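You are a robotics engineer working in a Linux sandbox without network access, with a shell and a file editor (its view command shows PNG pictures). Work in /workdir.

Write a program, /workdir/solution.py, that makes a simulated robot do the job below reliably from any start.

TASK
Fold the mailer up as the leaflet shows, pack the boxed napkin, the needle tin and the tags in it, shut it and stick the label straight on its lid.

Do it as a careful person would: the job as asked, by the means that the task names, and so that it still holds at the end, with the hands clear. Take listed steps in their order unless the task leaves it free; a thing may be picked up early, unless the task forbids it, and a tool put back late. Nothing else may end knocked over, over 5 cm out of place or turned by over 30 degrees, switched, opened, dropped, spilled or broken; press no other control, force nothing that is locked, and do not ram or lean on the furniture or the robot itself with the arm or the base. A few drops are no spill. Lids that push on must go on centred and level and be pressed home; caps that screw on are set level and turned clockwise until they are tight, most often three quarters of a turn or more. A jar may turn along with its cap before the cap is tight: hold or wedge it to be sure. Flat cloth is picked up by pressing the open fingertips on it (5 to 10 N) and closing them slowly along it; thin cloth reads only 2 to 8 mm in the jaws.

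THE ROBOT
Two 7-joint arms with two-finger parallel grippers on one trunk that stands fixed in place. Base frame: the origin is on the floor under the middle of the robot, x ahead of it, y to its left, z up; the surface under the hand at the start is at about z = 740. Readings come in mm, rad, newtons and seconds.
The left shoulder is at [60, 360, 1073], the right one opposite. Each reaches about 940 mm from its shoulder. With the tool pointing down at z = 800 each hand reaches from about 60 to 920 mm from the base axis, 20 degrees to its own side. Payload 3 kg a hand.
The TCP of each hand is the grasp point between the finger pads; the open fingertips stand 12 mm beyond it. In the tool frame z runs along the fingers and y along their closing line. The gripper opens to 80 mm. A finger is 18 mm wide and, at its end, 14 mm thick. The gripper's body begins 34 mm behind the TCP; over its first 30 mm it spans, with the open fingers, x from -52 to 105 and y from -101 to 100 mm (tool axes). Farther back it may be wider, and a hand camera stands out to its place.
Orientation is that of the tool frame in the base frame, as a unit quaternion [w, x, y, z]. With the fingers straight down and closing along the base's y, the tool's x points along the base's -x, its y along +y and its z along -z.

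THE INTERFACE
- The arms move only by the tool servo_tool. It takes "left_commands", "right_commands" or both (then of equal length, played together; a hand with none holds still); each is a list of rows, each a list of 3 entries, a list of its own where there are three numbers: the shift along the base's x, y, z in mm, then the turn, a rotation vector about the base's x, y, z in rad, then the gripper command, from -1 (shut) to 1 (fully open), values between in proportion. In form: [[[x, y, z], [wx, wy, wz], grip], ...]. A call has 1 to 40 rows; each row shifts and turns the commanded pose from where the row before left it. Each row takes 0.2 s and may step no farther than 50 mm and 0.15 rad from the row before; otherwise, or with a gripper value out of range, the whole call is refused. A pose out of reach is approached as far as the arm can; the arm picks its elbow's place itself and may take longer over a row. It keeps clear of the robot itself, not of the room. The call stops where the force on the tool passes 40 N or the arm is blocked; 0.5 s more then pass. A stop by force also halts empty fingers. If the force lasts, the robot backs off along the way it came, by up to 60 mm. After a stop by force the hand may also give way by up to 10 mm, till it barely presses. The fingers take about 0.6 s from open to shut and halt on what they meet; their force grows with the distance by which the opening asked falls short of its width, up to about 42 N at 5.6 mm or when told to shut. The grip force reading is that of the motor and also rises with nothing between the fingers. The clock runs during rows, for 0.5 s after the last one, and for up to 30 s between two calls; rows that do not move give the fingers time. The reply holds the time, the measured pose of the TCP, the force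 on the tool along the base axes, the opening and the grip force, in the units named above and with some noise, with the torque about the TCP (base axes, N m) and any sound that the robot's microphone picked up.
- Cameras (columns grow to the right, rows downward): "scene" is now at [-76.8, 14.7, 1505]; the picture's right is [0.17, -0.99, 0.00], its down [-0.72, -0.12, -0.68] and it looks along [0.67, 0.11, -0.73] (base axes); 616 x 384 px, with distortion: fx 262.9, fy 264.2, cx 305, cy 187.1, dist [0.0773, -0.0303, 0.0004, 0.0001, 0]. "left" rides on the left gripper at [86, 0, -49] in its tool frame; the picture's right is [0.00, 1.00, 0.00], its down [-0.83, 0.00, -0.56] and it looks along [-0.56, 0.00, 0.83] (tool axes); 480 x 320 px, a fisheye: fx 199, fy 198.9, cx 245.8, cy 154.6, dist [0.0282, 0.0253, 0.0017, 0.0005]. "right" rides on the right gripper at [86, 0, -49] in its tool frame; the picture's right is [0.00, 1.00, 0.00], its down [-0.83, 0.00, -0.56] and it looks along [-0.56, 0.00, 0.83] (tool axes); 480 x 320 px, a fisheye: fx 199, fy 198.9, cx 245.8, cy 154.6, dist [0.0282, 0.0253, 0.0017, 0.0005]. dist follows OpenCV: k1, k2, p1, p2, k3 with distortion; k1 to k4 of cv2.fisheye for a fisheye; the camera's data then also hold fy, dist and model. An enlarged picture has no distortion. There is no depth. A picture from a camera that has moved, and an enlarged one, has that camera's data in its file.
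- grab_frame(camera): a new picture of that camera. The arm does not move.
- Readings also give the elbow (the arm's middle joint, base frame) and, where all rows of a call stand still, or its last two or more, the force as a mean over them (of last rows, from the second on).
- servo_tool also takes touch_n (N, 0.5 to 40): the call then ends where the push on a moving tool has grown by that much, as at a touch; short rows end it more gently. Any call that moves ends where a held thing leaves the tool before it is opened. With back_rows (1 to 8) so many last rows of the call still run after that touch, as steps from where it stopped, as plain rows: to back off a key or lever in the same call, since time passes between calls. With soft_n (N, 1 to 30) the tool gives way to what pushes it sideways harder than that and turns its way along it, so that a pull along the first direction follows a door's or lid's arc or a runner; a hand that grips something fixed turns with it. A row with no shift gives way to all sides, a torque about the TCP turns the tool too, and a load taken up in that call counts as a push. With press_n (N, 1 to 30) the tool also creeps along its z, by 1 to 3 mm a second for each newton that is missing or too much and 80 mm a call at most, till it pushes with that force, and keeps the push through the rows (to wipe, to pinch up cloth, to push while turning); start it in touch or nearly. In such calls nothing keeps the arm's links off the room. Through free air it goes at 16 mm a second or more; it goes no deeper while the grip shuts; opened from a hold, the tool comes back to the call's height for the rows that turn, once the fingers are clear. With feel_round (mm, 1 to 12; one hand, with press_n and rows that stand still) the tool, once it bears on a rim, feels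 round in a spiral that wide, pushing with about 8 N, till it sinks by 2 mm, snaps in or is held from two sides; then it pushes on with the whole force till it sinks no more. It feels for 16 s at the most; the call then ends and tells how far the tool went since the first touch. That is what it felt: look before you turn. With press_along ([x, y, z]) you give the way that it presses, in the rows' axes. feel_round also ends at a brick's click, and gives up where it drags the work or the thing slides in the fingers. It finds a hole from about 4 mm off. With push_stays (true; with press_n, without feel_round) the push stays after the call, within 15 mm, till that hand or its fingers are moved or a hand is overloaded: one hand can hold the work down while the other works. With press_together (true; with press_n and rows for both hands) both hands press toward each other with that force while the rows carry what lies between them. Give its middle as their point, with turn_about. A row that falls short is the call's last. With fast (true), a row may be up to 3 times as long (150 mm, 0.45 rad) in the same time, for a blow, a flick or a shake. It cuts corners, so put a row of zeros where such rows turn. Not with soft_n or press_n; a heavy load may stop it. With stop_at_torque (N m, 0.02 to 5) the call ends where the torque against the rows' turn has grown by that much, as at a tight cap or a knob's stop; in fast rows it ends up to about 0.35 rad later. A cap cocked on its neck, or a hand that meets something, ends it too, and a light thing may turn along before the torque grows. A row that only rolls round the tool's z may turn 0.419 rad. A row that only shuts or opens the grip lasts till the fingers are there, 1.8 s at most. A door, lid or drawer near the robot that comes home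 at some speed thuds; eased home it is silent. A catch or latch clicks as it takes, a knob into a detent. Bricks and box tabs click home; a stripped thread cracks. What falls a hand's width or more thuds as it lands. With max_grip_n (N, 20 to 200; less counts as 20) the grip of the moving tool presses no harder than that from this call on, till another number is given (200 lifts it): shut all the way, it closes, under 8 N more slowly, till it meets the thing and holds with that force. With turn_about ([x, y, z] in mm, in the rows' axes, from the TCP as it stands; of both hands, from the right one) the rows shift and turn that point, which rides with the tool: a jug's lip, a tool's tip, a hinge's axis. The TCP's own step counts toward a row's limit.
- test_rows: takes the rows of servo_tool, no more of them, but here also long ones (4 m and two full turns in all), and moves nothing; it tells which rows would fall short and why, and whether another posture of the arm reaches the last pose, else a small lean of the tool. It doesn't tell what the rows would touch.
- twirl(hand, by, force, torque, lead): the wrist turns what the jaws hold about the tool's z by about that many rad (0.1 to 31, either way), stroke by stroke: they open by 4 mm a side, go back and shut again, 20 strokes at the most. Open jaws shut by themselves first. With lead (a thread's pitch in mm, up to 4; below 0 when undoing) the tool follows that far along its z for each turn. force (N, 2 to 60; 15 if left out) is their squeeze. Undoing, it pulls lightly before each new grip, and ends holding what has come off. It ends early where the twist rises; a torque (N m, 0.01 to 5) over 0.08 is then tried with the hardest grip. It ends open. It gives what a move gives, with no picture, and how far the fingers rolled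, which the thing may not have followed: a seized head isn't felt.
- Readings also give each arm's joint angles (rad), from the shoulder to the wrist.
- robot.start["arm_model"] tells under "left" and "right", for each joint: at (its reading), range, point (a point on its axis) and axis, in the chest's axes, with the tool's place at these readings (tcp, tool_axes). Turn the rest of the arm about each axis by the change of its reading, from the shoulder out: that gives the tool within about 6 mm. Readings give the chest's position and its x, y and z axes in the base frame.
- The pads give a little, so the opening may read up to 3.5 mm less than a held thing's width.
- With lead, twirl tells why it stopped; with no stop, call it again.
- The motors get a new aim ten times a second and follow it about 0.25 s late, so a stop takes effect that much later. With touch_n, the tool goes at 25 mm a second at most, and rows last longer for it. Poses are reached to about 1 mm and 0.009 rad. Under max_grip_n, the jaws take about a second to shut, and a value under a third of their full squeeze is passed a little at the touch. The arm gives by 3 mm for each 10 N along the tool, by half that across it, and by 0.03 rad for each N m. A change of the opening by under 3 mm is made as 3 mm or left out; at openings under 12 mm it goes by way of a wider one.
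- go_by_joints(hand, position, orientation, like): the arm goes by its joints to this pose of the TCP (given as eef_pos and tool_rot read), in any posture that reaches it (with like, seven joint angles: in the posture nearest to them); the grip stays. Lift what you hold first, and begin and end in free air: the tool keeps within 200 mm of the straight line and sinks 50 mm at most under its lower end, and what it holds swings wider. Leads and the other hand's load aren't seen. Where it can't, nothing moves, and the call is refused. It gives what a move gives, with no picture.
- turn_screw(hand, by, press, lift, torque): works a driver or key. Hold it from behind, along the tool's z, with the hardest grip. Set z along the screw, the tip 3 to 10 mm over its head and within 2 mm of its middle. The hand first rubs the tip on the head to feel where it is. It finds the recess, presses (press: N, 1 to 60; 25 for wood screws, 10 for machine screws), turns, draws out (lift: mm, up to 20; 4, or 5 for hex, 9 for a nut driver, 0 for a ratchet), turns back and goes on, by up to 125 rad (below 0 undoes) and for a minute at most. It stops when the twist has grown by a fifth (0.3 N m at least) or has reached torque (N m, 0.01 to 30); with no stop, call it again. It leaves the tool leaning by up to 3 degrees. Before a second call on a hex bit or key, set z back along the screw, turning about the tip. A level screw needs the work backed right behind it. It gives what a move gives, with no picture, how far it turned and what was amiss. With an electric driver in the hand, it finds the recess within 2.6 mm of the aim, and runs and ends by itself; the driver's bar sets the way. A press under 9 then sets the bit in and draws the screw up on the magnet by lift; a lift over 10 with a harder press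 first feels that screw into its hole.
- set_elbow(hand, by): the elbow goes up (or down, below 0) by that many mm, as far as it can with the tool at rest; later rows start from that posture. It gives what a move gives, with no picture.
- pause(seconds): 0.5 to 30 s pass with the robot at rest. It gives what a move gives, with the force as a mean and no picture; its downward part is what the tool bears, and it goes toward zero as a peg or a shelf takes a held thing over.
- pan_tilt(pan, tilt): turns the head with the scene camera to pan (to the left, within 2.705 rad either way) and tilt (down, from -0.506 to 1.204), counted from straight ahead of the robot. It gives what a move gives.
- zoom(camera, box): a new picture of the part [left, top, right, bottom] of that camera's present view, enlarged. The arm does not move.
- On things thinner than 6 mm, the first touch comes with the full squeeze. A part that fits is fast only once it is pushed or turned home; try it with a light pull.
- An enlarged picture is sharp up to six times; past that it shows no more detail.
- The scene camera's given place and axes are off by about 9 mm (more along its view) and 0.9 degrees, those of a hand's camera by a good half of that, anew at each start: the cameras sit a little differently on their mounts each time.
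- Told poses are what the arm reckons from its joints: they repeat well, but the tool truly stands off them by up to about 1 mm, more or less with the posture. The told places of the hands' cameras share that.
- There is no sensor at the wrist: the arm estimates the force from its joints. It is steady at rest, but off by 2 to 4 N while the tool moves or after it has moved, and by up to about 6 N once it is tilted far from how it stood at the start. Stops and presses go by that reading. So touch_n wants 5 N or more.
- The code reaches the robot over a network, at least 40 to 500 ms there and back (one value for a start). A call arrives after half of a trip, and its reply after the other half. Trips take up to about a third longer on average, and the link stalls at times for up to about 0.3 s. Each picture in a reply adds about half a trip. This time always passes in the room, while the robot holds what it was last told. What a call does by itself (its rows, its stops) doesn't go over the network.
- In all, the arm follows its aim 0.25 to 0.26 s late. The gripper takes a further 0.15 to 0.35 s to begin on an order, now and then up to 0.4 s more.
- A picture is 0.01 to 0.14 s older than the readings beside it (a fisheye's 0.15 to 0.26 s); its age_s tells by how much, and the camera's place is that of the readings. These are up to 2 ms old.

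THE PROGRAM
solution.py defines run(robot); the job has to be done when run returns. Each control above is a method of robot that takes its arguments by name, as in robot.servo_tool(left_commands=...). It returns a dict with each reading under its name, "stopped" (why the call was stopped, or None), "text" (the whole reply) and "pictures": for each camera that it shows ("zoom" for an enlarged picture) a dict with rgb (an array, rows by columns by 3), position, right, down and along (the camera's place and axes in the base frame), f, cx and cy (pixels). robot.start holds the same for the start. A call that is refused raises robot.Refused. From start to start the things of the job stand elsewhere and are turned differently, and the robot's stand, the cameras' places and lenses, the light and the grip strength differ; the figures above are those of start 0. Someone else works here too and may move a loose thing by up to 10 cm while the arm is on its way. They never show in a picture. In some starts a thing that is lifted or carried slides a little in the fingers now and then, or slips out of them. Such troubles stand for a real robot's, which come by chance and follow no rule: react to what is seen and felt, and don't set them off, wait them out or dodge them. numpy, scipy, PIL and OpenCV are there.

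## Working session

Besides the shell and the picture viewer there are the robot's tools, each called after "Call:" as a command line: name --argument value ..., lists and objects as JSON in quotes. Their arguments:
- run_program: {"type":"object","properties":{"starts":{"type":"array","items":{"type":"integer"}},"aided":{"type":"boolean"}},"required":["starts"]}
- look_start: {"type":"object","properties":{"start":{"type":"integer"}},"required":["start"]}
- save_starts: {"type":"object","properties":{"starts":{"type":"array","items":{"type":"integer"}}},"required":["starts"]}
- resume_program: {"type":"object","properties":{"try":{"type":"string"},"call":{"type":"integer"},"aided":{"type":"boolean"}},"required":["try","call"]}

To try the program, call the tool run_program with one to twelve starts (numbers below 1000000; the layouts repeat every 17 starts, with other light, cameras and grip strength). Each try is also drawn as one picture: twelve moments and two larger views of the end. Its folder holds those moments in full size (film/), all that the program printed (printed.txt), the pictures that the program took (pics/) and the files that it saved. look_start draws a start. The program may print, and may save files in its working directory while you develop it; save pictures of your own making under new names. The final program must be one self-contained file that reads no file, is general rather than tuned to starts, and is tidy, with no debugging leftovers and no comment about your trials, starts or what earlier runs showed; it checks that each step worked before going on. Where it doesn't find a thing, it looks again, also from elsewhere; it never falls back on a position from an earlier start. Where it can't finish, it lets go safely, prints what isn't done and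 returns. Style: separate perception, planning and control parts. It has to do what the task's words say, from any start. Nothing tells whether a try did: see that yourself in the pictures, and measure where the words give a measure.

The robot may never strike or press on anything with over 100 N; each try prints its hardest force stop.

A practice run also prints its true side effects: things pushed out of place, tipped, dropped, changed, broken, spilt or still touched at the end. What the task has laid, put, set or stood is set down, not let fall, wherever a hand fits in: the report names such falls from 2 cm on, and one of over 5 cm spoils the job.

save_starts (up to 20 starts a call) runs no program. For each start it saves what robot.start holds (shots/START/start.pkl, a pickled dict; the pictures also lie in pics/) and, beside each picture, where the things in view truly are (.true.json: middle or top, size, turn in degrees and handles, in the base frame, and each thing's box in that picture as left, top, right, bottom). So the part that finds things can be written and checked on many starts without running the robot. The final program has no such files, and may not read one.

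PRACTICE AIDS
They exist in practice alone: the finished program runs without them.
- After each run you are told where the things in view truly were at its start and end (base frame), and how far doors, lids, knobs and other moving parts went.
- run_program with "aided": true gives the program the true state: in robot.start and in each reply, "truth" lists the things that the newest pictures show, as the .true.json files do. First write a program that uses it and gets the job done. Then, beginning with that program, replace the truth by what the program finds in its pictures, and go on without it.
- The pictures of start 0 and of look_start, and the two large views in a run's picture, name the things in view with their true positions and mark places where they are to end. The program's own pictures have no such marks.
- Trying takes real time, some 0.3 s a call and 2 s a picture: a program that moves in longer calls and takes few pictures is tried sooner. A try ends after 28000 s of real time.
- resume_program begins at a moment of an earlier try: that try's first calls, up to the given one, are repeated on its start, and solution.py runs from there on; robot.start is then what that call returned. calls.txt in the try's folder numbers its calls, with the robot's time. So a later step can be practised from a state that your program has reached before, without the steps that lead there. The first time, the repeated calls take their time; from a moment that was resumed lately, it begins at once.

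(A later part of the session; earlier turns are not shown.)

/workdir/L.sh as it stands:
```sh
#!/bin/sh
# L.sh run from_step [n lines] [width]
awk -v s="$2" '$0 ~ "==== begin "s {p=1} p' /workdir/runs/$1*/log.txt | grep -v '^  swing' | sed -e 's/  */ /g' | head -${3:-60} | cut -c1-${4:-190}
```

```bash
cd /workdir; ./L.sh 098_start0 right_side 130 190 | cut -c1-200
```

```text
==== begin right_side
 hover:1511 t968 l at(-168,5,175) lag(-1,0,0) F(0,-3,-1) w26 r at(154,-51,180) lag(1,1,0) F(1,0,-2) w40 | lo90 lt78 li102 lfe90 lbe90 lw91 rt2 ri88 rfe95 rbe90
 hover:1517 t974 r at(160,22,175) lag(0,0,0) F(1,1,1) w50 l at(-82,-69,187) lag(0,-1,0) F(-1,-4,-2) w50 | F90.7 lo90 lt78 li102 lfe90 rt2 ri88 rfe95 rbe90 rw94
 SEE see:1581 2 (527,209,-91) sup 306 mis 0.01 err[0.9 1.6] yaw0.7 ri91/88 rw96/94 rfe93/95 rbe92/90
 approach:1525 t978 r at(160,22,122) lag(0,0,0) F(0,1,1) w50 l at(-82,-68,120) lag(0,-1,0) F(-1,-3,0) w50 | F90.7 lo90 lt78 li102 lfe90 rt2 ri88 rfe95 rbe90 rw94
 SEE see:1581 2 (527,209,-91) sup 293 mis 0.06 err[0.6 1.9] yaw0.6 ri90/88 rw95/94 rfe91/95 rbe93/90
 approach:1527 t981 r at(160,22,98) lag(0,0,0) F(0,1,2) w50 l at(-81,-69,95) lag(0,-1,0) F(0,-3,-1) w50 | F90.7 lo90 lt78 li102 lfe90 rt2 ri88 rfe95 rbe90
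 _side:1986 t982 l at(-48,-60,45) lag(0,-1,0) F(-1,-4,0) w50 | F90.7 lo90 lt78 li102 lfe90 lbe90 rt2 ri88 rbe90
 _side:1987 t984 l at(-49,-52,46) lag(-1,-1,0) F(1,-4,0) w3 | F90.5 lo90 lt77 li102 lfe90 lbe90 rt2 ri88 rbe90
 pinch:1691 t986 l at(-48,-52,46) lag(0,-1,0) F(2,-4,0) w3 | F90.5 lo90 lt77 li102 lfe90 lbe90 rt2 ri88 rbe90 rw94
 _side:1989 t987 l at(-48,-51,45) lag(0,-1,2) F(1,-7,8) w3 | F90.9 lo90 lt77 li102 lfe90 lbe90 rt2 ri88 rbe90 rw94
 _raise_wall:1917 t990 r at(160,22,39) lag(0,0,1) F(1,1,1) w50 | F91.1 lo90 lt77 li102 lfe90 lbe90 rt2 ri88 rbe90
 pinch:1691 t992 r at(162,22,38) lag(1,0,1) F(3,2,2) w3 | F91.0 lo90 lt77 li102 lfe90 lbe90 rt3 ri87 rbe90
 _raise_wall:1919 t995 r at(150,22,76) lag(0,0,0) F(4,2,0) w3 | F91.0 lo90 lt77 li102 lfe90 lbe90 ro32 rt3 ri55 rbe89
 _raise_wall:1920 t999 r at(108,22,105) lag(0,0,0) F(2,1,-2) w3 | F91.2 lo90 lt77 li102 lfe90 lbe90 ro89 ri-28 rbe89
 _raise_wall:1923 t1011 r at(131,22,97) lag(0,0,1) F(0,2,0) w3 | F91.0 lo90 lt77 li102 lfe90 lbe90 ro55 rt5 ri30 rbe89
 _raise_wall:1924 t1013 r at(131,21,145) lag(0,-1,0) F(0,1,1) w40 | F91.0 B88.5 lo90 lt77 li102 lfe90 lbe90 rt4 ri13 rw94
 _roll_in:1934 t1016 r at(210,5,98) lag(0,-1,0) F(0,1,1) w62 | F90.9 B88.5 lo90 lt77 li102 lfe90 lbe90 ro49 rt4 ri13
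 _roll_in:1935 t1022 r at(76,7,79) lag(-1,1,1) F(0,1,2) w62 | F90.8 lo90 lt77 li102 lfe90 ro90 rt11 ri74 rfe95 rbe90
 _roll_in:1936 t1026 r at(68,7,30) lag(0,1,1) F(5,2,6) w44 | F90.9 lo90 lt77 li102 lfe90 ro90 rt12 ri125 rfe95 rbe93
 ! _roll_in:1938 ['stopped in row 8 (right hand): the held thing left the tool; the commanded pose is now the measured one']
 STOP _roll_in:1938 stopped in row 8 (right hand): the held thing left the tool; the comma
 _roll_in:1938 t1032 r at(83,6,30) lag(1,0,0) F(-3,2,2) w15 | F91.0 lo90 lt77 li102 lfe90 ro90 rt43 ri127 rfe90 rbe90
 _lock:1973 t1033 l at(-49,-50,45) lag(-1,3,2) F(-1,-1,7) w3 | F91.0 lo90 lt77 li102 lfe90 ro90 rt43 ri126 rfe90 rbe90
 _press_tab:1944 t1035 r at(86,6,28) lag(1,0,-1) F(0,0,3) w9 | F91.0 lo90 lt77 li102 lfe90 ro90 rt57 ri123 rfe90 rbe90
 _press_tab:1945 t1037 r at(86,6,28) lag(1,0,-1) F(0,0,2) w9 | F91.0 lo90 lt77 li102 lfe90 ro90 rt58 ri122 rfe90 rbe90
 _press_tab:1948 t1039 r at(86,6,28) lag(1,0,-1) F(0,1,1) w9 | F91.0 lo90 lt77 li102 lfe90 ro90 rt59 ri120 rfe90 rbe90
 _press_tab:1951 t1041 r at(86,7,28) lag(0,1,4) F(1,0,7) w9 | F91.0 lo90 lt77 li102 lfe90 ro90 rt60 ri120 rfe90 rbe90
 _press_tab:1951 t1042 r at(86,7,27) lag(0,1,6) F(4,-3,14) w9 | F90.9 lo90 lt77 li102 lfe90 ro90 rt60 ri119 rfe90 rbe90
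 _press_tab:1951 t1044 r at(86,8,25) lag(0,2,7) F(4,-1,15) w9 | F90.9 lo90 lt77 li102 lfe90 ro90 rt61 ri119 rfe90 rbe90
 _press_tab:1951 t1045 r at(86,8,24) lag(0,2,9) F(6,-4,20) w9 | F90.8 lo90 lt77 li102 lfe90 ro90 rt61 ri119 rfe90 rbe90
 _press_tab:1951 t1046 r at(86,8,24) lag(0,2,12) F(7,-5,24) w9 | F90.7 lo90 lt77 li102 lfe90 ro90 rt62 ri118 rfe90 rbe90
 _press_tab:1951 t1048 r at(86,8,24) lag(0,2,13) F(9,-6,28) w10 | F90.6 lo90 lt77 li102 lfe90 ro90 rt64 ri116 rfe90 rbe90
 _press_tab:1953 t1054 r at(86,7,24) lag(1,1,0) F(1,3,2) w9 | F90.4 lo90 lt77 li102 lfe90 ro90 rt66 ri114 rfe90 rbe90
 _lock:1973 t1055 l at(-49,-53,46) lag(-1,2,3) F(2,0,7) w3 | F90.3 lo90 lt77 li102 lfe90 ro90 rt65 ri114 rfe90 rbe90
 _press_tab:1944 t1057 r at(86,7,27) lag(0,1,-2) F(2,-2,0) w9 | F90.2 lo90 lt77 li102 lfe90 ro90 rt64 ri116 rfe90 rbe90
 _press_tab:1945 t1058 r at(86,7,27) lag(0,1,-2) F(2,-2,0) w9 | F90.2 lo90 lt77 li102 lfe90 ro90 rt63 ri117 rfe90 rbe90
 _press_tab:1948 t1060 r at(86,6,28) lag(1,0,-1) F(2,0,-1) w9 | F90.2 lo90 lt77 li102 lfe90 ro90 rt61 ri118 rfe90 rbe90
 _press_tab:1951 t1062 r at(87,6,25) lag(1,0,1) F(-1,-1,1) w9 | F90.2 lo90 lt77 li102 lfe90 ro90 rt61 ri119 rfe90 rbe90
 _press_tab:1951 t1064 r at(87,6,24) lag(1,0,3) F(3,-3,7) w10 | F90.2 lo90 lt77 li102 lfe90 ro90 rt61 ri119 rfe90 rbe90
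 _press_tab:1951 t1065 r at(87,7,24) lag(1,0,6) F(6,-5,13) w10 | F90.2 lo90 lt77 li102 lfe90 ro90 rt61 ri119 rfe90 rbe90
 _press_tab:1951 t1066 r at(87,7,24) lag(1,1,9) F(7,-6,17) w10 | F90.2 lo90 lt77 li102 lfe90 ro90 rt62 ri118 rfe90 rbe90
 _press_tab:1951 t1068 r at(87,7,24) lag(0,1,12) F(9,-8,23) w10 | F90.2 lo90 lt77 li102 lfe90 ro90 rt65 ri115 rfe90 rbe90
 _press_tab:1951 t1069 r at(87,7,23) lag(0,1,13) F(8,-9,26) w10 | F90.1 lo90 lt77 li102 lfe90 ro90 rt68 ri112 rfe90 rbe90
 _press_tab:1953 t1075 r at(87,6,24) lag(1,0,0) F(0,-1,1) w10 | F90.1 lo90 lt77 li102 lfe90 ro90 rt70 ri110 rfe90 rbe90
 _lock:1973 t1076 l at(-49,-52,46) lag(-1,1,3) F(0,-7,9) w3 | F91.0 lo90 lt77 li102 lfe90 ro90 rt70 ri111 rfe90 rbe90
 _press_tab:1944 t1078 r at(87,7,28) lag(1,1,-1) F(1,2,0) w9 | F91.1 lo90 lt77 li102 lfe90 ro90 rt68 ri112 rfe90 rbe90
 _press_tab:1945 t1080 r at(87,8,28) lag(1,1,-1) F(2,2,0) w9 | F91.1 lo90 lt77 li102 lfe90 ro90 rt67 ri113 rfe90 rbe90
 _press_tab:1948 t1081 r at(87,7,28) lag(1,1,-1) F(1,3,0) w9 | F91.2 lo90 lt77 li102 lfe90 ro90 rt66 ri114 rfe90 rbe90
 _press_tab:1951 t1083 r at(87,7,26) lag(1,1,2) F(2,2,1) w9 | F91.2 lo90 lt77 li102 lfe90 ro90 rt66 ri114 rfe90 rbe90
 _press_tab:1951 t1084 r at(87,7,24) lag(1,1,3) F(3,1,5) w10 | F91.2 lo90 lt77 li102 lfe90 ro90 rt66 ri114 rfe90 rbe90
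 _press_tab:1951 t1086 r at(87,8,24) lag(1,2,6) F(4,0,11) w10 | F91.1 lo90 lt77 li102 lfe90 ro90 rt66 ri114 rfe90 rbe90
 _press_tab:1951 t1087 r at(87,8,24) lag(1,2,9) F(7,-2,17) w10 | F91.1 lo90 lt77 li102 lfe90 ro90 rt66 ri114 rfe90 rbe90
 _press_tab:1951 t1089 r at(87,8,24) lag(1,2,11) F(9,-4,23) w10 | F91.1 lo90 lt77 li102 lfe90 ro90 rt68 ri112 rfe90 rbe90
 _press_tab:1951 t1090 r at(87,8,23) lag(1,2,13) F(10,-5,25) w10 | F91.1 lo90 lt77 li102 lfe90 ro90 rt70 ri110 rfe90 rbe90
 _press_tab:1953 t1096 r at(87,7,24) lag(1,1,0) F(3,3,1) w10 | F91.0 lo90 lt77 li102 lfe90 ro90 rt70 ri110 rfe90 rbe90
 _side:2001 t1098 r at(87,7,105) lag(0,1,0) F(1,2,-1) w26 | F91.0 lo90 lt77 li102 lfe90 lbe90 rt41 ri66 rfe89 rbe89
 let_go:1696 t1101 l at(-49,-51,46) lag(-1,1,3) F(0,-4,-1) w40 | F90.9 lo90 lt77 li102 lfe90 lbe90 rt41 ri66 rfe89 rbe89
 let_go:1697 t1102 l at(-74,-51,79) lag(-1,0,-1) F(1,-2,-2) w40 | lo90 lt77 li102 lfe90 lbe90 ro52 rt41 ri66 rfe89 rbe89
 TROUBLE ('the tab has not clicked',) ['perform:2298', 'right_side:2014', '_side:2004'] F90.9 B88.5 L-89 T66 lo90 lt77 li102 lfe90 lbe90 lw91 ro52 rt41 ri66 rfe89 rbe89 rw94
 withdraw:1702 t1104 l at(-74,-51,79) lag(0,0,0) F(1,-2,-2) w40 r at(88,8,105) lag(1,1,0) F(0,1,0) w26 | lo90 lt77 li102 lfe90 lbe90 ro52 rt41 ri66 rfe89 rbe89
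 let_go:1696 t1105 l at(-74,-51,79) lag(0,0,0) F(1,-2,-2) w40 | lo90 lt77 li102 lfe90 lbe90 ro52 rt41 ri66 rfe89 rbe89
 let_go:1697 t1107 l at(-100,-50,116) lag(-1,1,-1) F(1,-3,-1) w40 | lo90 lt77 li102 lfe90 ro52 rt41 ri66 rfe89 rbe89 rw94
 let_go:1696 t1108 r at(88,8,104) lag(1,1,-1) F(-1,1,0) w26 | lo90 lt77 li102 lfe90 ro52 rt41 ri66 rfe89 rbe89 rw94
 let_go:1697 t1110 r at(88,8,150) lag(1,1,0) F(1,1,0) w26 | lo90 lt77 li102 lfe90 lbe90 rt41 ri66 rfe89 rbe89 rw94
 withdraw:1707 t1112 l at(-100,-50,180) lag(-1,1,0) F(0,-2,-1) w40 r at(88,7,175) lag(1,1,0) F(2,1,-1) w26 | lo90 lt77 li102 lfe90 ro52 rt41 ri66 rfe89 rbe89 rw94
 hover:1511 t1113 l at(-180,-52,180) lag(-1,0,0) F(0,-3,1) w40 r at(169,8,175) lag(1,0,0) F(1,2,0) w26 | lo90 lt77 li102 lfe90 ro52 rt41 ri66 rfe89 rbe89 rw94
 hover:1517 t1122 l at(-90,30,260) lag(0,0,0) F(-2,-2,-1) w40 | B88.6 L-88 T66 lo90 lt77 li102 lfe90 lbe90 lw91 rw94
 SEE reassess:1659 2 (526,209,-91) sup 401 mis 0.01 err[1.6 1. ] yaw1.1 
 LIKE reassess:1661 right outer 50 true 52 {89.5: -2264, 50: 0, 0: -3002}
 SEE reassess:1659 2 (526,209,-91) sup 396 mis 0.01 err[1.9 1. ] yaw1.2 
 LIKE reassess:1661 right outer 50 true 52 {89.5: -2292, 50: 0, 0: -2997}
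 hover:1517 t1133 r at(160,22,175) lag(0,0,0) F(2,1,1) w50 l at(-81,-68,187) lag(0,0,0) F(-1,-3,-2) w50 | lo90 lt77 li102 lfe90 ro52 rt41 ri66 rfe89 rbe89 rw94
 SEE see:1581 2 (526,208,-91) sup 344 mis 0.00 err[1.3 1.4] yaw1.1 ri73/66 rw96/94 rfe91/89 rbe92/89 ro53/52 rt32/41
 approach:1525 t1136 r at(160,21,123) lag(0,-1,0) F(1,0,2) w50 l at(-82,-68,119) lag(0,0,0) F(-1,-3,0) w50 | F90.9 lo90 lt77 li102 lfe90 ro52 rt41 ri66 rbe89 rw94
 SEE see:1581 2 (526,208,-91) sup 305 mis 0.03 err[0.6 1.5] yaw0.9 ri87/66 rw96/94 rbe92/89 ro53/52 rt20/41
 approach:1527 t1140 r at(160,22,98) lag(0,0,0) F(0,1,0) w50 l at(-82,-68,95) lag(0,0,0) F(0,-3,0) w50 | F90.9 lo90 lt77 li102 lfe90 ro52 rt41 ri66 rfe89 rbe89
 _side:1986 t1141 l at(-48,-59,45) lag(0,0,0) F(1,-3,-1) w50 | F90.9 lo90 lt77 li102 lfe90 lbe90 ro52 rt41 ri66 rbe89
 _side:1987 t1143 l at(-49,-50,46) lag(-1,0,0) F(0,-4,-1) w3 | F90.9 lo90 lt77 li102 lfe90 lbe90 ro52 rt41 ri66 rbe89
 pinch:1691 t1145 l at(-49,-51,46) lag(-1,0,0) F(0,-5,-1) w3 | F90.8 lo90 lt77 li102 lfe90 lbe90 ro52 rt41 ri66 rbe89
 _side:1989 t1146 l at(-49,-50,46) lag(-1,1,3) F(-1,-4,5) w3 | F91.1 lo90 lt77 li102 lfe90 lbe90 ro52 rt41 ri66 rbe89
 _roll_in:1932 t1157 r at(69,7,30) lag(1,1,0) F(3,2,3) w44 | F91.0 lo90 lt77 li102 lfe90 ro90 rt49 ri90 rfe90 rbe90
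 _roll_in:1938 t1160 r at(83,6,29) lag(0,0,0) F(-1,1,2) w14 | F91.1 lo90 lt77 li102 lfe90 ro90 rt57 ri116 rfe90 rbe90
 _lock:1973 t1161 l at(-50,-51,46) lag(-2,3,3) F(-2,2,8) w3 | F90.7 lo90 lt77 li102 lfe90 ro90 rt57 ri116 rfe90 rbe90
 _press_tab:1944 t1163 r at(86,6,29) lag(0,0,0) F(-1,0,1) w9 | F90.6 lo90 lt77 li102 lfe90 ro90 rt60 ri119 rfe90 rbe90
 _press_tab:1945 t1164 r at(86,6,29) lag(0,0,0) F(-1,-1,1) w9 | F90.5 lo90 lt77 li102 lfe90 ro90 rt60 ri119 rfe90 rbe90
 _press_tab:1948 t1166 r at(86,6,29) lag(1,0,0) F(-3,-2,1) w9 | F90.5 lo90 lt77 li102 lfe90 ro90 rt60 ri119 rfe90 rbe90
 _press_tab:1951 t1168 r at(86,6,29) lag(0,0,5) F(-1,-3,10) w10 | F90.5 lo90 lt77 li102 lfe90 ro90 rt61 ri119 rfe90 rbe90
 _press_tab:1951 t1169 r at(86,7,27) lag(0,1,6) F(0,-4,12) w10 | F90.5 lo90 lt77 li102 lfe90 ro90 rt61 ri118 rfe90 rbe90
 _press_tab:1951 t1171 r at(86,8,25) lag(0,2,7) F(1,-2,13) w10 | F90.4 lo90 lt77 li102 lfe90 ro90 rt61 ri118 rfe90 rbe90
 _press_tab:1951 t1172 r at(86,8,24) lag(0,2,9) F(1,-2,18) w10 | F90.3 lo90 lt77 li102 lfe90 ro90 rt62 ri118 rfe90 rbe90
 _press_tab:1951 t1173 r at(86,8,24) lag(0,2,12) F(3,-4,24) w10 | F90.3 lo90 lt77 li102 lfe90 ro90 rt66 ri114 rfe90 rbe90
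 _press_tab:1951 t1175 r at(86,8,23) lag(0,2,13) F(4,-5,26) w10 | F90.2 lo90 lt77 li102 lfe90 ro90 rt71 ri109 rfe90 rbe90
 _press_tab:1953 t1181 r at(87,7,23) lag(1,1,-1) F(1,1,2) w10 | F90.3 lo90 lt77 li102 lfe90 ro90 rt71 ri109 rfe90 rbe90
 _lock:1973 t1182 l at(-49,-53,46) lag(-1,2,3) F(1,2,7) w3 | F90.2 lo90 lt77 li102 lfe90 ro90 rt71 ri109 rfe90 rbe90
 _press_tab:1944 t1184 r at(86,6,28) lag(0,0,-1) F(1,-2,1) w9 | F90.2 lo90 lt77 li102 lfe90 ro90 rt69 ri111 rfe90 rbe90
 _press_tab:1945 t1186 r at(86,6,28) lag(0,0,-1) F(1,-2,1) w9 | F90.2 lo90 lt77 li102 lfe90 ro90 rt68 ri112 rfe90 rbe90
 _press_tab:1948 t1187 r at(86,6,28) lag(0,0,-1) F(1,-2,1) w9 | F90.2 lo90 lt77 li102 lfe90 ro90 rt68 ri112 rfe90 rbe90
 _press_tab:1951 t1189 r at(87,6,25) lag(0,0,1) F(0,-2,2) w10 | F90.2 lo90 lt77 li102 lfe90 ro90 rt67 ri113 rfe90 rbe90
 _press_tab:1951 t1190 r at(87,6,24) lag(1,0,3) F(2,-1,7) w10 | F90.1 lo90 lt77 li102 lfe90 ro90 rt67 ri113 rfe90 rbe90
 _press_tab:1951 t1192 r at(87,6,24) lag(0,0,6) F(4,-3,13) w10 | F90.1 lo90 lt77 li102 lfe90 ro90 rt67 ri113 rfe90 rbe90
 _press_tab:1951 t1193 r at(87,6,24) lag(0,0,9) F(7,-5,18) w10 | F90.1 lo90 lt77 li102 lfe90 ro90 rt68 ri112 rfe90 rbe90
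 _press_tab:1951 t1195 r at(86,7,23) lag(0,0,11) F(9,-8,24) w10 | F90.1 lo90 lt77 li102 lfe90 ro90 rt71 ri110 rfe90 rbe90
 _press_tab:1951 t1196 r at(86,7,23) lag(0,1,12) F(7,-8,26) w10 | F90.0 lo90 lt77 li102 lfe90 ro90 rt77 ri103 rfe90 rbe90
 _press_tab:1953 t1202 r at(86,6,24) lag(1,0,0) F(1,-1,1) w10 | F90.1 lo90 lt77 li102 lfe90 ro90 rt79 ri102 rfe90 rbe90
 _lock:1973 t1203 l at(-49,-52,46) lag(-1,0,3) F(0,-5,9) w3 | F91.1 lo90 lt77 li102 lfe90 ro90 rt78 ri102 rfe90 rbe90
 _press_tab:1944 t1205 r at(87,6,29) lag(1,0,-1) F(1,2,0) w9 | F91.2 lo90 lt77 li102 lfe90 ro90 rt77 ri103 rfe90 rbe90
 _press_tab:1945 t1207 r at(86,6,28) lag(1,0,-1) F(3,3,0) w9 | F91.2 lo90 lt77 li102 lfe90 ro90 rt77 ri104 rfe90 rbe90
 _press_tab:1948 t1209 r at(87,6,29) lag(1,0,0) F(1,2,-1) w9 | F91.2 lo90 lt77 li102 lfe90 ro90 rt76 ri104 rfe90 rbe90
 _press_tab:1951 t1211 r at(87,7,26) lag(1,1,2) F(2,2,2) w9 | F91.1 lo90 lt77 li102 lfe90 ro90 rt75 ri105 rfe90 rbe90
 _press_tab:1951 t1212 r at(87,7,25) lag(1,1,4) F(2,2,5) w10 | F91.1 lo90 lt77 li102 lfe90 ro90 rt75 ri105 rfe90 rbe90
 _press_tab:1951 t1214 r at(87,7,23) lag(1,1,5) F(4,0,7) w10 | F91.0 lo90 lt77 li102 lfe90 ro90 rt76 ri104 rfe90 rbe90
 _press_tab:1951 t1215 r at(87,7,23) lag(1,1,8) F(5,0,13) w10 | F91.0 lo90 lt77 li102 lfe90 ro90 rt76 ri104 rfe90 rbe90
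 _press_tab:1951 t1216 r at(87,7,23) lag(1,1,11) F(8,-2,19) w10 | F90.9 lo90 lt77 li102 lfe90 ro90 rt76 ri104 rfe90 rbe90
 _press_tab:1951 t1218 r at(87,8,22) lag(0,2,12) F(10,-3,22) w10 | F90.9 lo90 lt77 li102 lfe90 ro90 rt79 ri101 rfe90 rbe90
 ! _press_tab:1952 ['heard: click']
 _press_tab:1953 t1224 r at(86,7,24) lag(1,1,0) F(-1,2,0) w10 | F90.8 lo90 lt77 li102 lfe90 ro90 rt80 ri100 rfe90 rbe90
 _side:2001 t1227 r at(87,6,105) lag(0,0,1) F(0,2,0) w26 | F90.9 lo90 lt77 li102 lfe90 lbe90 ro90 rt77 ri102 rbe90
 let_go:1696 t1229 l at(-49,-51,45) lag(-1,1,2) F(-2,-3,-1) w40 | F90.8 lo90 lt77 li102 lfe90 lbe90 ro90 rt77 ri102 rbe90
 let_go:1697 t1230 l at(-74,-52,81) lag(-1,0,0) F(0,-3,-1) w40 | lo90 lt77 li102 lfe90 ro90 rt77 ri102 rfe90 rbe90 rw90
 confirm:1645 t1232 l at(-74,-51,180) lag(-1,0,0) F(2,-2,-1) w40 r at(88,7,176) lag(1,1,1) F(1,2,0) w26 | lo90 lt77 li102 lfe90 ro90 rt77 ri102 rfe90 rbe90 rw90
 LIKE confirm:1648 right outer 89.5 true 90 {89.5: 0, 51: -5723}
 LIKE confirm:1648 right outer 89.5 true 90 {89.5: 0, 0: -4883}
== right_side t1237.5 r1700 (526,208,-91) rw90 
==== begin place_box
 hover:1511 t1239 l at(475,362,180) lag(0,0,0) F(-4,0,0) w40 r at(531,40,176) lag(1,-1,1) F(2,-1,2) w26 | rw90
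 hover:1517 t1246 r at(577,-157,250) lag(0,0,0) F(1,-1,0) w80 | rw90
 FIND _spot:1605 label (634,-156,100) score 0.68 err[-0.6 -2.7] yaw0.9 z81 0.0s
 FIND _spot:1606 label (634,-156,100) score 0.68 err[-0.9 -2.6] yaw0.9 z81 0.0s
 FIND _spot:1607 label (634,-156,100) score 0.68 err[-0.9 -2.6] yaw0.9 z81 0.0s
```

```bash
cd /workdir; for r in 095_start10 095_start0 095_start9 098_start0 098_start14 098_start2 098_start3; do echo "## $r"; grep -E "begin (left|right)_side|_lock:|_change_hold|_press_tab:19(53|5[0-9]) .*w[0-9]+ \||heard: click|TROUBLE.*click" runs/$r/log.txt | awk '/_press_tab/ && !/click/ {last=$0; if ($0 ~ /lag\([-0-9]+,[-0-9]+,1[0-9]\)/) print; next} {print}' | sed -E 's/ (lfe|lbe|rfe|rbe|lw|rw|lo|ro|L|T)-?[0-9]+//g; s/ +/ /g' | cut -c1-130 | head -34; done 2>/dev/null | grep -v "098_start0" | awk '/^## /{n=0} {n++; if(n<24) print}'
```

```text
## 095_start10
==== begin left_side
 ! _press_tab:1933 ['heard: click']
==== begin right_side
 ! _press_tab:1933 ['heard: click']
## 095_start0
## 095_start9
==== begin left_side
 ! _press_tab:1933 ['heard: click']
==== begin right_side
 ! _press_tab:1933 ['heard: click']
==== begin left_side
 _lock:1973 t933 r at(48,-51,46) lag(0,2,3) F(-4,3,4) w3 | F90.4 B81 lt50 li123
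 _press_tab:1951 t946 l at(-84,8,24) lag(2,2,11) F(4,-12,25) w10 | F90.3 B81 lt70 li110
 _press_tab:1951 t947 l at(-84,8,23) lag(2,2,13) F(4,-14,31) w10 | F90.2 B81 lt72 li108
 ! _press_tab:1953 ['heard: click']
==== begin right_side
 _lock:1973 t1033 l at(-49,-50,45) lag(-1,3,2) F(-1,-1,7) w3 | F91.0 lt77 li102 rt43 ri126
 _press_tab:1951 t1046 r at(86,8,24) lag(0,2,12) F(7,-5,24) w9 | F90.7 lt77 li102 rt62 ri118
 _press_tab:1951 t1048 r at(86,8,24) lag(0,2,13) F(9,-6,28) w10 | F90.6 lt77 li102 rt64 ri116
 _lock:1973 t1055 l at(-49,-53,46) lag(-1,2,3) F(2,0,7) w3 | F90.3 lt77 li102 rt65 ri114
 _press_tab:1951 t1068 r at(87,7,24) lag(0,1,12) F(9,-8,23) w10 | F90.2 lt77 li102 rt65 ri115
 _press_tab:1951 t1069 r at(87,7,23) lag(0,1,13) F(8,-9,26) w10 | F90.1 lt77 li102 rt68 ri112
 _lock:1973 t1076 l at(-49,-52,46) lag(-1,1,3) F(0,-7,9) w3 | F91.0 lt77 li102 rt70 ri111
 _press_tab:1951 t1089 r at(87,8,24) lag(1,2,11) F(9,-4,23) w10 | F91.1 lt77 li102 rt68 ri112
 _press_tab:1951 t1090 r at(87,8,23) lag(1,2,13) F(10,-5,25) w10 | F91.1 lt77 li102 rt70 ri110
 TROUBLE ('the tab has not clicked',) ['perform:2298', 'right_side:2014', '_side:2004'] F90.9 B88.5 lt77 li102 rt41 ri66
 _lock:1973 t1161 l at(-50,-51,46) lag(-2,3,3) F(-2,2,8) w3 | F90.7 lt77 li102 rt57 ri116
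 _press_tab:1951 t1173 r at(86,8,24) lag(0,2,12) F(3,-4,24) w10 | F90.3 lt77 li102 rt66 ri114
## 098_start14
==== begin left_side
 _lock:1973 t858 r at(48,-52,44) lag(0,1,1) F(0,3,3) w3 | F90.4 B84 lt42 li126
 ! _press_tab:1951 ['heard: click']
 _press_tab:1951 t869 l at(-85,7,22) lag(1,1,10) F(0,-6,25) w10 | F89.9 B86.9 lt82 li98
 _press_tab:1951 t870 l at(-85,7,21) lag(1,1,11) F(0,-8,30) w10 | F89.9 B88.3 lt92 li88
==== begin right_side
 _lock:1973 t948 l at(-48,-52,45) lag(0,2,2) F(0,2,7) w3 | F90.8 lt91 li88 rt39 ri129
 _press_tab:1951 t960 r at(85,8,24) lag(-1,1,12) F(4,-4,21) w10 | F90.3 lt91 li88 rt68 ri112
 _press_tab:1951 t960 r at(85,8,22) lag(-1,2,12) F(5,-5,22) w10 | F90.2 lt91 li88 rt79 ri102
 ! _press_tab:1952 ['heard: click']
## 098_start2
==== begin left_side
 _lock:1973 t778 r at(47,-52,44) lag(-1,1,1) F(-1,0,2) w3 | F90.9 B82 lt49 li124
 _press_tab:1951 t790 l at(-85,7,23) lag(1,1,11) F(2,-6,27) w10 | F90.3 B82 lt74 li107
 _change_hold:1959 t804 r at(136,61,160) lag(1,1,0) F(1,-2,1) w50 | F90.4 B82 lt77 li103
 _change_hold:1961 t805 l at(-87,6,24) lag(-1,0,0) F(1,3,1) w15 | F90.4 B82 lt74 li105
 ! _press_tab:1951 ['heard: click']
 _press_tab:1951 t823 l at(-87,7,23) lag(-1,1,11) F(-3,-5,27) w10 | B82 lt80 li100
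 _press_tab:1951 t824 l at(-87,7,22) lag(-1,1,12) F(-4,-7,32) w10 | B83 lt83 li97
==== begin right_side
 _lock:1973 t901 l at(-49,-51,45) lag(-1,2,2) F(-3,5,5) w3 | F90.9 lt83 li96 rt43 ri126
 _press_tab:1951 t911 r at(86,8,25) lag(0,1,10) F(11,-6,19) w10 | F90.7 lt83 li96 rt62 ri118
 _press_tab:1951 t913 r at(86,8,24) lag(0,1,12) F(11,-5,24) w10 | F90.5 lt83 li96 rt66 ri114
 _press_tab:1951 t914 r at(86,8,24) lag(-1,2,13) F(12,-5,26) w10 | F90.4 lt83 li96 rt72 ri108
 ! _press_tab:1952 ['heard: click']
## 098_start3
==== begin left_side
 _lock:1973 t856 r at(48,-52,45) lag(0,2,2) F(-3,2,5) w3 | F91.3 B84 lt48 li124
 ! _press_tab:1951 ['heard: click']
 _press_tab:1951 t868 l at(-85,8,23) lag(2,1,11) F(6,-8,28) w10 | F90.6 B84 lt80 li100
==== begin right_side
 _lock:1973 t951 l at(-48,-51,45) lag(0,2,2) F(0,2,5) w3 | F90.9 lt82 li98 rt43 ri126
 _press_tab:1951 t962 r at(86,7,25) lag(-1,1,10) F(5,-3,20) w10 | F90.7 lt82 li98 rt62 ri118
 _press_tab:1951 t963 r at(86,8,24) lag(-1,1,12) F(7,-6,26) w10 | F90.5 lt82 li98 rt68 ri112
 ! _press_tab:1951 ['heard: click']
 _press_tab:1951 t964 r at(86,8,23) lag(-1,2,13) F(7,-5,26) w10 | F90.4 lt82 li98 rt80 ri100
```

```bash
cd /workdir; ./L.sh 098_start0 place_box 30 190 | cut -c1-200 | sed -n 6,30p; echo; ./L.sh 098_start14 left_inner_wall 40 190 | cut -c1-200
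```

```text
 FIND _spot:1607 label (634,-156,100) score 0.68 err[-0.9 -2.6] yaw0.9 z81 0.0s
 FIND _spot:1605 tags (803,-77,104) score 0.77 err[0.6 1.7] yaw1.3 z14 0.0s
 FIND _spot:1606 tags (803,-78,103) score 0.77 err[0.9 1.6] yaw1.6 z14 0.1s
 FIND _spot:1607 tags (803,-78,103) score 0.77 err[0.9 1.6] yaw1.6 z14 0.0s
 FIND _spot:1605 needle tin (813,-172,96) score 0.88 err[ 0.4 -6.2] yaw-0.0 z14 0.0s
 FIND _spot:1606 needle tin (813,-172,96) score 0.88 err[ 0.4 -6.3] yaw-0.1 z14 0.1s
 FIND _spot:1607 needle tin (813,-172,96) score 0.88 err[ 0.4 -6.3] yaw-0.1 z14 0.0s
 FIND _spot:1605 boxed napkin (728,-139,103) score 0.47 err[-0.9 -3.2] yaw-0.3 z14 0.0s
 FIND _spot:1606 boxed napkin (689,-146,9) score 0.45 err[42.9 0.7] yaw-86.1 z14 0.1s
 FIND _spot:1607 boxed napkin (689,-146,9) score 0.45 err[42.9 0.7] yaw-86.1 z14 0.0s
 hover:1517 t1256 r at(0,-52,176) lag(0,0,0) F(1,2,1) w24 | 
 SEE see:1581 1 (531,206,-89) sup 139 mis 0.24 err[-0.9 -5.6] yaw-1.6 
 SEE see:1584 2 (523,206,-91) sup 219 mis 0.11 err[-0.6 1.8] yaw-0.0 
 approach:1525 t1259 r at(0,-52,124) lag(0,0,1) F(1,1,1) w24 | 
 SEE see:1581 1 (530,206,-89) sup 111 mis 0.20 err[-1. -5.] yaw-1.5 
 SEE see:1584 2 (523,206,-91) sup 185 mis 0.25 err[-0.7 1.7] yaw-0.2 
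 SEE see:1586 2 (523,206,-91) sup 185 mis 0.25 err[-0.7 1.7] yaw-0.2 
 TROUBLE ('the mailer does not look as it should',) ['perform:2298', 'place_box:2026', 'bring:1740', 'take_hold:1729', 'approach:1526', 'see:1588'] F90.8 B89.2 L-88 T66 lo90 lt77 li102 lfe90
 withdraw:1702 t1263 l at(-352,-109,280) lag(0,0,0) F(-2,-2,-1) w40 r at(0,-52,124) lag(0,0,0) F(0,1,0) w24 | 
 let_go:1696 t1264 r at(0,-52,124) lag(0,0,0) F(0,1,0) w24 | 
 let_go:1697 t1266 r at(0,-52,168) lag(0,0,0) F(1,2,-1) w24 | 
 withdraw:1707 t1267 r at(0,-52,175) lag(0,0,0) F(0,1,1) w24 | 
 hover:1517 t1271 r at(574,-156,250) lag(0,0,0) F(1,0,0) w80 | rw90
 FIND _spot:1605 label (634,-156,100) score 0.67 err[-0.6 -2.7] yaw0.9 z81 0.0s
 FIND _spot:1606 label (634,-156,100) score 0.67 err[-0.6 -2.7] yaw0.9 z81 0.0s

==== begin left_inner_wall
 hover:1517 t50 l at(-150,65,175) lag(0,1,0) F(0,-1,0) w0 r at(144,-70,175) lag(0,0,0) F(2,0,0) w0 | 
 SEE see:1581 2 (556,323,-88) sup 359 mis 0.00 err[-0.4 -0.6] yaw-0.3 
 approach:1525 t54 l at(-149,64,35) lag(0,0,0) F(-1,0,2) w0 r at(144,-70,36) lag(0,0,1) F(1,-1,1) w0 | 
 SEE see:1581 2 (555,323,-88) sup 259 mis 0.00 err[-0.4 -0.4] yaw-0.3 
 approach:1527 t56 l at(-149,64,10) lag(0,0,0) F(0,-1,0) w0 r at(144,-69,10) lag(0,0,0) F(1,0,0) w0 | 
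 touch_table:1668 t58 l at(-149,64,3) lag(0,0,0) F(0,-1,-1) w0 r at(144,-69,4) lag(0,0,0) F(0,0,0) w0 | 
 touch_table:1669 t59 l at(-149,64,0) lag(0,0,2) F(0,-3,4) w0 r at(145,-69,0) lag(0,0,2) F(0,0,2) w0 | 
 touch_table:1675 t60 l at(-149,64,1) lag(0,0,0) F(-1,-2,0) w0 r at(144,-69,1) lag(0,0,0) F(-1,1,0) w0 | 
 bring:1747 t61 l at(-149,64,1) lag(0,0,0) F(-1,-2,0) w0 r at(144,-69,1) lag(0,0,0) F(-1,1,0) w0 | 
 slide:1724 t66 l at(-36,18,1) lag(0,0,0) F(-2,1,1) w0 r at(251,-126,1) lag(0,1,0) F(1,-1,1) w0 | 
 bring:1749 t67 l at(-150,64,21) lag(0,-1,0) F(-2,0,-1) w0 r at(143,-69,21) lag(-1,1,1) F(1,-1,-1) w0 | rfe2
 SEE see:1581 2 (529,211,-92) sup 63 mis 0.72 err[ -0.6 -13.6] yaw4.2 
 SEE see:1584 3 (520,227,-93) sup 77 mis 0.72 err[14.7 -4.3] yaw4.7 
 SEE see:1586 3 (532,221,-89) sup 78 mis 0.68 err[ 9.2 -16.9] yaw1.2 
 TROUBLE ('the mailer does not look as it should',) ['perform:2298', 'left_inner_wall:1812', '_single:1807', '_begin:1800', 'bring:1750', 'see:1588'] rfe2
 withdraw:1702 t71 l at(-150,63,21) lag(0,0,0) F(-2,0,-2) w0 r at(144,-68,20) lag(0,1,0) F(2,-2,-1) w0 | rfe2
 let_go:1696 t72 l at(-150,63,21) lag(0,0,0) F(-3,1,-2) w0 | rfe2
 let_go:1697 t74 l at(-149,63,66) lag(0,-1,0) F(0,2,1) w0 | 
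 let_go:1696 t75 r at(143,-67,21) lag(-1,1,0) F(0,-1,0) w0 | 
 let_go:1697 t76 r at(143,-67,65) lag(0,1,0) F(1,1,0) w0 | 
 withdraw:1707 t79 l at(-149,63,174) lag(0,-1,-1) F(1,-2,2) w0 r at(143,-67,175) lag(-1,1,0) F(0,1,-1) w0 | 
 hover:1511 t80 l at(-230,64,175) lag(0,0,0) F(1,-1,0) w0 r at(223,-67,175) lag(-1,1,0) F(0,-1,0) w0 | 
 hover:1517 t88 l at(-91,30,260) lag(-1,0,0) F(-1,0,0) w0 | 
 SEE reassess:1659 2 (515,215,-87) sup 379 mis 0.00 err[ 0.1 -1. ] yaw0.0 
 LIKE reassess:1661 left inner 0 true -0 {90: -4078, 40: -1142, 0: 0}
 SEE reassess:1659 2 (515,215,-87) sup 378 mis 0.00 err[ 0.1 -1. ] yaw0.0 
 LIKE reassess:1661 left inner 0 true -0 {90: -4077, 40: -1147, 0: 0}
 hover:1517 t98 l at(-241,0,176) lag(0,0,0) F(0,-2,1) w44 r at(48,0,179) lag(0,0,0) F(0,0,-1) w50 | 
 SEE see:1581 2 (515,214,-87) sup 326 mis 0.01 err[-0.7 -0.8] yaw0.2 
 approach:1525 t102 l at(-241,0,36) lag(0,0,0) F(0,-2,1) w44 r at(46,-1,42) lag(-1,-1,0) F(-1,0,-1) w50 | 
 SEE see:1581 2 (516,214,-87) sup 172 mis 0.01 err[-1.4 -1.8] yaw0.0 
 approach:1527 t105 l at(-241,0,11) lag(0,0,0) F(-1,-1,1) w44 r at(47,0,17) lag(-1,0,0) F(1,0,-1) w50 | 
 bear_down:1683 t106 r at(47,-1,9) lag(0,-1,-1) F(0,0,0) w50 | 
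 bear_down:1685 t108 r at(47,0,6) lag(0,1,5) F(1,1,10) w50 | 
 bear_down:1688 t109 r at(47,0,6) lag(0,2,9) F(2,-1,16) w50 | 
 touch_table:1668 t110 l at(-240,0,4) lag(0,0,1) F(-1,-1,1) w44 | 
 touch_table:1669 t112 l at(-240,0,1) lag(0,0,2) F(-2,-2,6) w44 | 
 touch_table:1675 t113 l at(-240,1,2) lag(1,1,1) F(-1,-2,1) w44 | 
 _feel_edge:1768 t114 l at(-236,0,1) lag(0,0,0) F(-2,-2,3) w44 | 
```

```bash
cd /workdir; cat src/p2_perception.py | sed -n 1,230p
```

```text
# =============================================================================
# Perception
# =============================================================================

TEAL, WOOD = 0.12, -0.065
WOOD_COLOUR = np.array([1.25, 1.0, 0.75])
MOUNT_SPREAD = np.array([6, 6, 10, 0.6, 0.6, 0.6])


class Camera:
    """What is learnt about a camera: its colour gains and the errors of its told place and tilt."""

    def __init__(self, picture):
        self.gains, self.errors = np.ones(3), np.zeros(6)
        view = View(self, picture)
        pixels = view.project(grid(np.arange(480, 900, 10), np.arange(-550, 600, 10), [TABLE_Z]))
        colours = np.stack([view.read(channel, pixels) for channel in view.channels], -1)
        colours = colours[colours.sum(1) > 120]
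        if len(colours) > 100:
            shares = colours / colours.mean(1, keepdims=True)
            warmth = shares[:, 0] - shares[:, 2]
            self.gains = WOOD_COLOUR / np.median(shares[warmth > np.percentile(warmth, 55)], 0)


class View:
    """A picture with its colour maps. An enlarged picture names the whole one that it is a part of."""

    def __init__(self, camera, picture, whole=None):
        self.camera, self.picture, self.place = camera, picture, np.array(picture["position"])
        self.axes = np.array([picture["right"], picture["down"], picture["along"]])
        self.carrier = self.axes if whole is None else whole.axes
        self.channels = red, green, blue = cv2.split((picture["rgb"] * camera.gains).astype(np.float32))
        self.shape = red.shape
        self.light = (red + green + blue) / 3
        self.cyan = (green + blue) / 2 - red
        total = cv2.GaussianBlur(3 * self.light, (0, 0), 0.7) + 12
        self.teal = cv2.GaussianBlur(self.cyan, (0, 0), 0.7) / total
        self.yellow = cv2.GaussianBlur((red + green) / 2 - blue, (0, 0), 0.7) / total

    @property
    def position(self):
        return self.place + self.camera.errors[:3] @ self.carrier

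    def onto(self, origin, axes):
        """The same picture, as if the plane with this origin and these axes were the table."""
        view = copy.copy(self)
        view.place = (self.place - origin) @ axes + BASE.origin
        view.axes, view.carrier = self.axes @ axes, self.carrier @ axes
        return view

    def project(self, points):
        tilt = turn(self.camera.errors[3:] @ self.carrier, 1.0)
        x, y, z = np.moveaxis((np.asarray(points, float) - self.position) @ (tilt @ self.axes.T), -1, 0)
        lens = self.picture
        if lens.get("model") == "fisheye":
            radius = np.maximum(np.hypot(x, y), 1e-9)
            angle = np.minimum(np.arctan2(radius, z), 1.7)
            scale = angle * np.polyval([*lens["dist"][3::-1], 1], angle ** 2) / radius
            a, b = x * scale, y * scale
        else:
            a, b = (np.clip(v / np.maximum(z, 1.0), -1.5, 1.5) for v in (x, y))
            if lens.get("dist") is not None:
                k1, k2, p1, p2, k3 = lens["dist"]
                r2 = a * a + b * b
                scale = np.polyval([k3, k2, k1, 1], r2)
                a, b = (a * scale + 2 * p1 * a * b + p2 * (r2 + 2 * a * a),
                        b * scale + 2 * p2 * a * b + p1 * (r2 + 2 * b * b))
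        return np.stack([a, b], -1) * (lens["f"], lens.get("fy", lens["f"])) + (lens["cx"], lens["cy"])

    def scale(self, points):
        """Pixels to a millimetre at the points."""
        return self.picture["f"] / np.linalg.norm(points - self.position, axis=-1)

    @staticmethod
    def read(image, pixels):
        """The image's values at the pixels, and 0 outside it."""
        flat = pixels.reshape(-1, 2).astype(np.float32)
        rows = np.resize(flat, (len(flat) // 1024 + 1, 1024, 2))
        return cv2.remap(image, rows, None, cv2.INTER_LINEAR).ravel()[:len(flat)].reshape(pixels.shape[:-1])

    def cover(self, polygons):
        """A mask of the pixels that polygons in space cover."""
        mask = np.zeros(self.shape, np.float32)
        for polygon in polygons:
            cv2.fillPoly(mask, [np.round(self.project(polygon) * 16).astype(np.int32)], 1.0, shift=4)
        return mask

    def verdict(self, points):
        """1 where the card's colour shows at the points, -1 for the table's, else 0."""
        teal = self.read(self.teal, self.project(points))
        return (teal > TEAL) * 1.0 - (teal < WOOD)


class Outline:
    """The mailer's silhouette as one view ought to show it, matched with the edges that it does show."""

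    def __init__(self, view, frame, folds, reach):
        mailer = Mailer(folds)
        faces = np.array([frame.to_base(mailer.rim(height=k * Mailer.CARD / 2)) for k in (-1, 1)])
        pixels = view.project(faces)
        middle = view.project(frame.to_base(mailer.rim()))
        ahead = mailer.points(Mailer.OWNER, Mailer.RIM + Mailer.OUTWARD[:, ::-1] * (1, -1))
        normal = unit(view.project(frame.to_base(ahead)) - middle)[:, ::-1] * (1, -1)
        outward = view.project(frame.to_base(mailer.rim(outside=1.0))) - middle
        normal *= np.sign((normal * outward).sum(1))[:, None]
        face = (pixels * normal).sum(-1).argmax(0)
        pixels = pixels[face, np.arange(len(face))]
        scale = view.scale(faces[0])
        cover = view.cover(rim[Mailer.OWNER == k] for rim in faces for k in range(len(Mailer.PANELS)))

        def beside(image, steps):
            return view.read(image, pixels[:, None] + normal[:, None] * steps[..., None])

        margin = np.maximum(3.0, 3.5 * scale)[:, None]
        free = beside(cover, margin * (0.7, 1.5)).max(1) < 0.5
        inner, outer = beside(view.teal, margin * (-1, 1)).T
        self.wrong = free & ((inner < WOOD) & (beside(cover, -1.5 * margin)[:, 0] > 0.5) | (outer > TEAL))
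        self.right = free & (inner > TEAL) & (outer < WOOD)

        span = int(reach * scale.max()) + 6
        steps = np.arange(-span, span + 1.0)[None]
        teal, cyan = beside(view.teal, steps), beside(view.cyan, steps)
        edge = ((teal[:, :-7] > TEAL) & (teal[:, 1:-6] > TEAL) & (teal[:, 6:-1] < WOOD) & (teal[:, 7:] < WOOD)
                & (cyan[:, 3:-4] + cyan[:, 3:-4] >= cyan[:, :-7] + cyan[:, 7:])
                & (cyan[:, 4:-3] + cyan[:, 4:-3] < cyan[:, :-7] + cyan[:, 7:]))
        first = np.where(edge, np.abs(steps[:, 3:-4] + 0.5), np.inf).argmin(1)
        window = np.take_along_axis(cyan, first[:, None] + np.arange(8), 1)
        high, low = window[:, :2].mean(1), window[:, 6:].mean(1)
        gap = steps[0, first] + 1.6 + (window[:, 2:6] - low[:, None]).sum(1) / np.maximum(high - low, 1.0)
        self.found = free & edge.any(1) & (np.abs(gap) < reach * scale + 1.0)

        self.view, self.normal = view, normal[self.found]
        self.height = ((face - 0.5) * Mailer.CARD)[self.found]
        self.edge = ((pixels * normal).sum(1) + gap)[self.found]
        self.noise = np.hypot(0.35, 0.5 * scale[self.found])

    def errors(self, frame, mailer):
        points = mailer.points(Mailer.OWNER[self.found], Mailer.RIM[self.found], self.height)
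        return ((self.view.project(frame.to_base(points)) * self.normal).sum(1) - self.edge) / self.noise


class Sighting(NamedTuple):
    """The mailer as it was seen: how many outline points agree, and the share that do not."""

    frame: Frame
    folds: dict
    support: int
    misfit: float

    @property
    def trusted(self):
        return self.support >= 25 and self.misfit < 0.2


def fit_mailer(views, frame, folds, loose=None, calibrate=(), reaches=(14, 9, 5, 3)):
    """Fit the mailer's place to the views, and with it the folds in loose (name: spread) and some cameras' errors."""
    loose = loose or {}
    prior = np.array([*frame, *(folds.get(name, 0.0) for name in loose), *np.zeros(6 * len(calibrate))])
    spread = np.array([8, 8, 3, *loose.values(), *np.tile(MOUNT_SPREAD, len(calibrate))])
    guess = np.concatenate([prior[:3 + len(loose)], *(camera.errors for camera in calibrate)])

    def unpack(values):
        for camera, errors in zip(calibrate, values[3 + len(loose):].reshape(-1, 6)):
            camera.errors = errors
        return Frame(*values[:3]), {**folds, **dict(zip(loose, values[3:]))}

    def residuals(values, outlines, tolerance):
        place, angles = unpack(values)
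        mailer = Mailer(angles)
        seen = np.concatenate([outline.errors(place, mailer) for outline in outlines])
        return np.concatenate([tolerance * np.arcsinh(seen / tolerance), (values - prior) / spread])

    for reach in reaches:
        outlines = [Outline(view, *unpack(guess), reach) for view in views]
        guess = least_squares(residuals, guess, args=(outlines, reach / 3), x_scale=spread, max_nfev=6).x
    place, angles = unpack(guess)
    outlines = [Outline(view, place, angles, reaches[-1]) for view in views]
    right, wrong = sum(o.right.sum() for o in outlines), sum(o.wrong.sum() for o in outlines)
    return Sighting(place, angles, right, wrong / max(right + wrong, 1))


def panels(frame, folds, outside=0.0):
    """The outlines of the mailer's panels in space."""
    rim = frame.to_base(Mailer(folds).rim(outside))
    return [rim[Mailer.OWNER == k] for k in range(len(Mailer.PANELS))]


def agreement(views, frame, folds):
    """Pixels of card less pixels of table under the mailer's silhouette."""
    polygons = panels(frame, folds)
    return sum((view.cover(polygons) * ((view.teal > TEAL) * 1.0 - (view.teal < WOOD))).sum() for view in views)


def search_mailer(views, folds, frames):
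    """The row of frames that best puts the mailer's outline between teal and table."""
    mailer = Mailer(folds)
    inside, outside = mailer.rim(outside=-9.0)[::4], mailer.rim(outside=12.0)[::2]
    score = np.zeros(len(frames))
    for view in views:
        typical = Frame(*np.median(frames, 0))
        cover = view.cover(panels(typical, folds))
        around = outside[view.read(cover, view.project(typical.to_base(outside))) < 0.5]
        for part in np.array_split(np.arange(len(frames)), len(frames) // 2000 + 1):
            score[part] += view.verdict(to_base_all(frames[part], inside)).mean(1)
            score[part] -= view.verdict(to_base_all(frames[part], around)).sum(1) / max(len(around), 1)
    return Frame(*frames[score.argmax()])


def find_blank(view):
    """The flat blank anywhere on the table, or None."""
    cells = grid(np.arange(250, 1050, 10), np.arange(-600, 750, 10), [TABLE_Z])
    teal = (view.verdict(cells) > 0).reshape(80, -1).astype(np.uint8)
    count, _, stats, centres = cv2.connectedComponentsWithStats(cv2.erode(teal, np.ones((5, 5))))
    if count < 2:
        return None
    column, row = centres[1 + stats[1:, cv2.CC_STAT_AREA].argmax()]
    near = np.arange(-108, 109, 12)
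    coarse = search_mailer([view], {}, grid(250 + 10 * row + near, -600 + 10 * column + near, np.arange(-180, 180, 6)))
    sighting = fit_mailer([view], coarse, {}, reaches=(25, 18, 12, 8))
    return sighting.frame if sighting.support >= 60 and sighting.misfit < 0.35 else None


def likeness(view, name):
    """For each pixel, from -1 to 1: does it look like that thing?"""
    wood = view.light[(view.teal < WOOD) & (view.yellow > 0.08)]
    light = view.light / (np.percentile(wood, 70) if len(wood) > 200 else np.percentile(view.light, 80))
    pale = [(0.06 - view.yellow) / 0.03, (view.teal + 0.07) / 0.03]
    signs = {"board": [(view.teal + 0.04) / 0.04],
```

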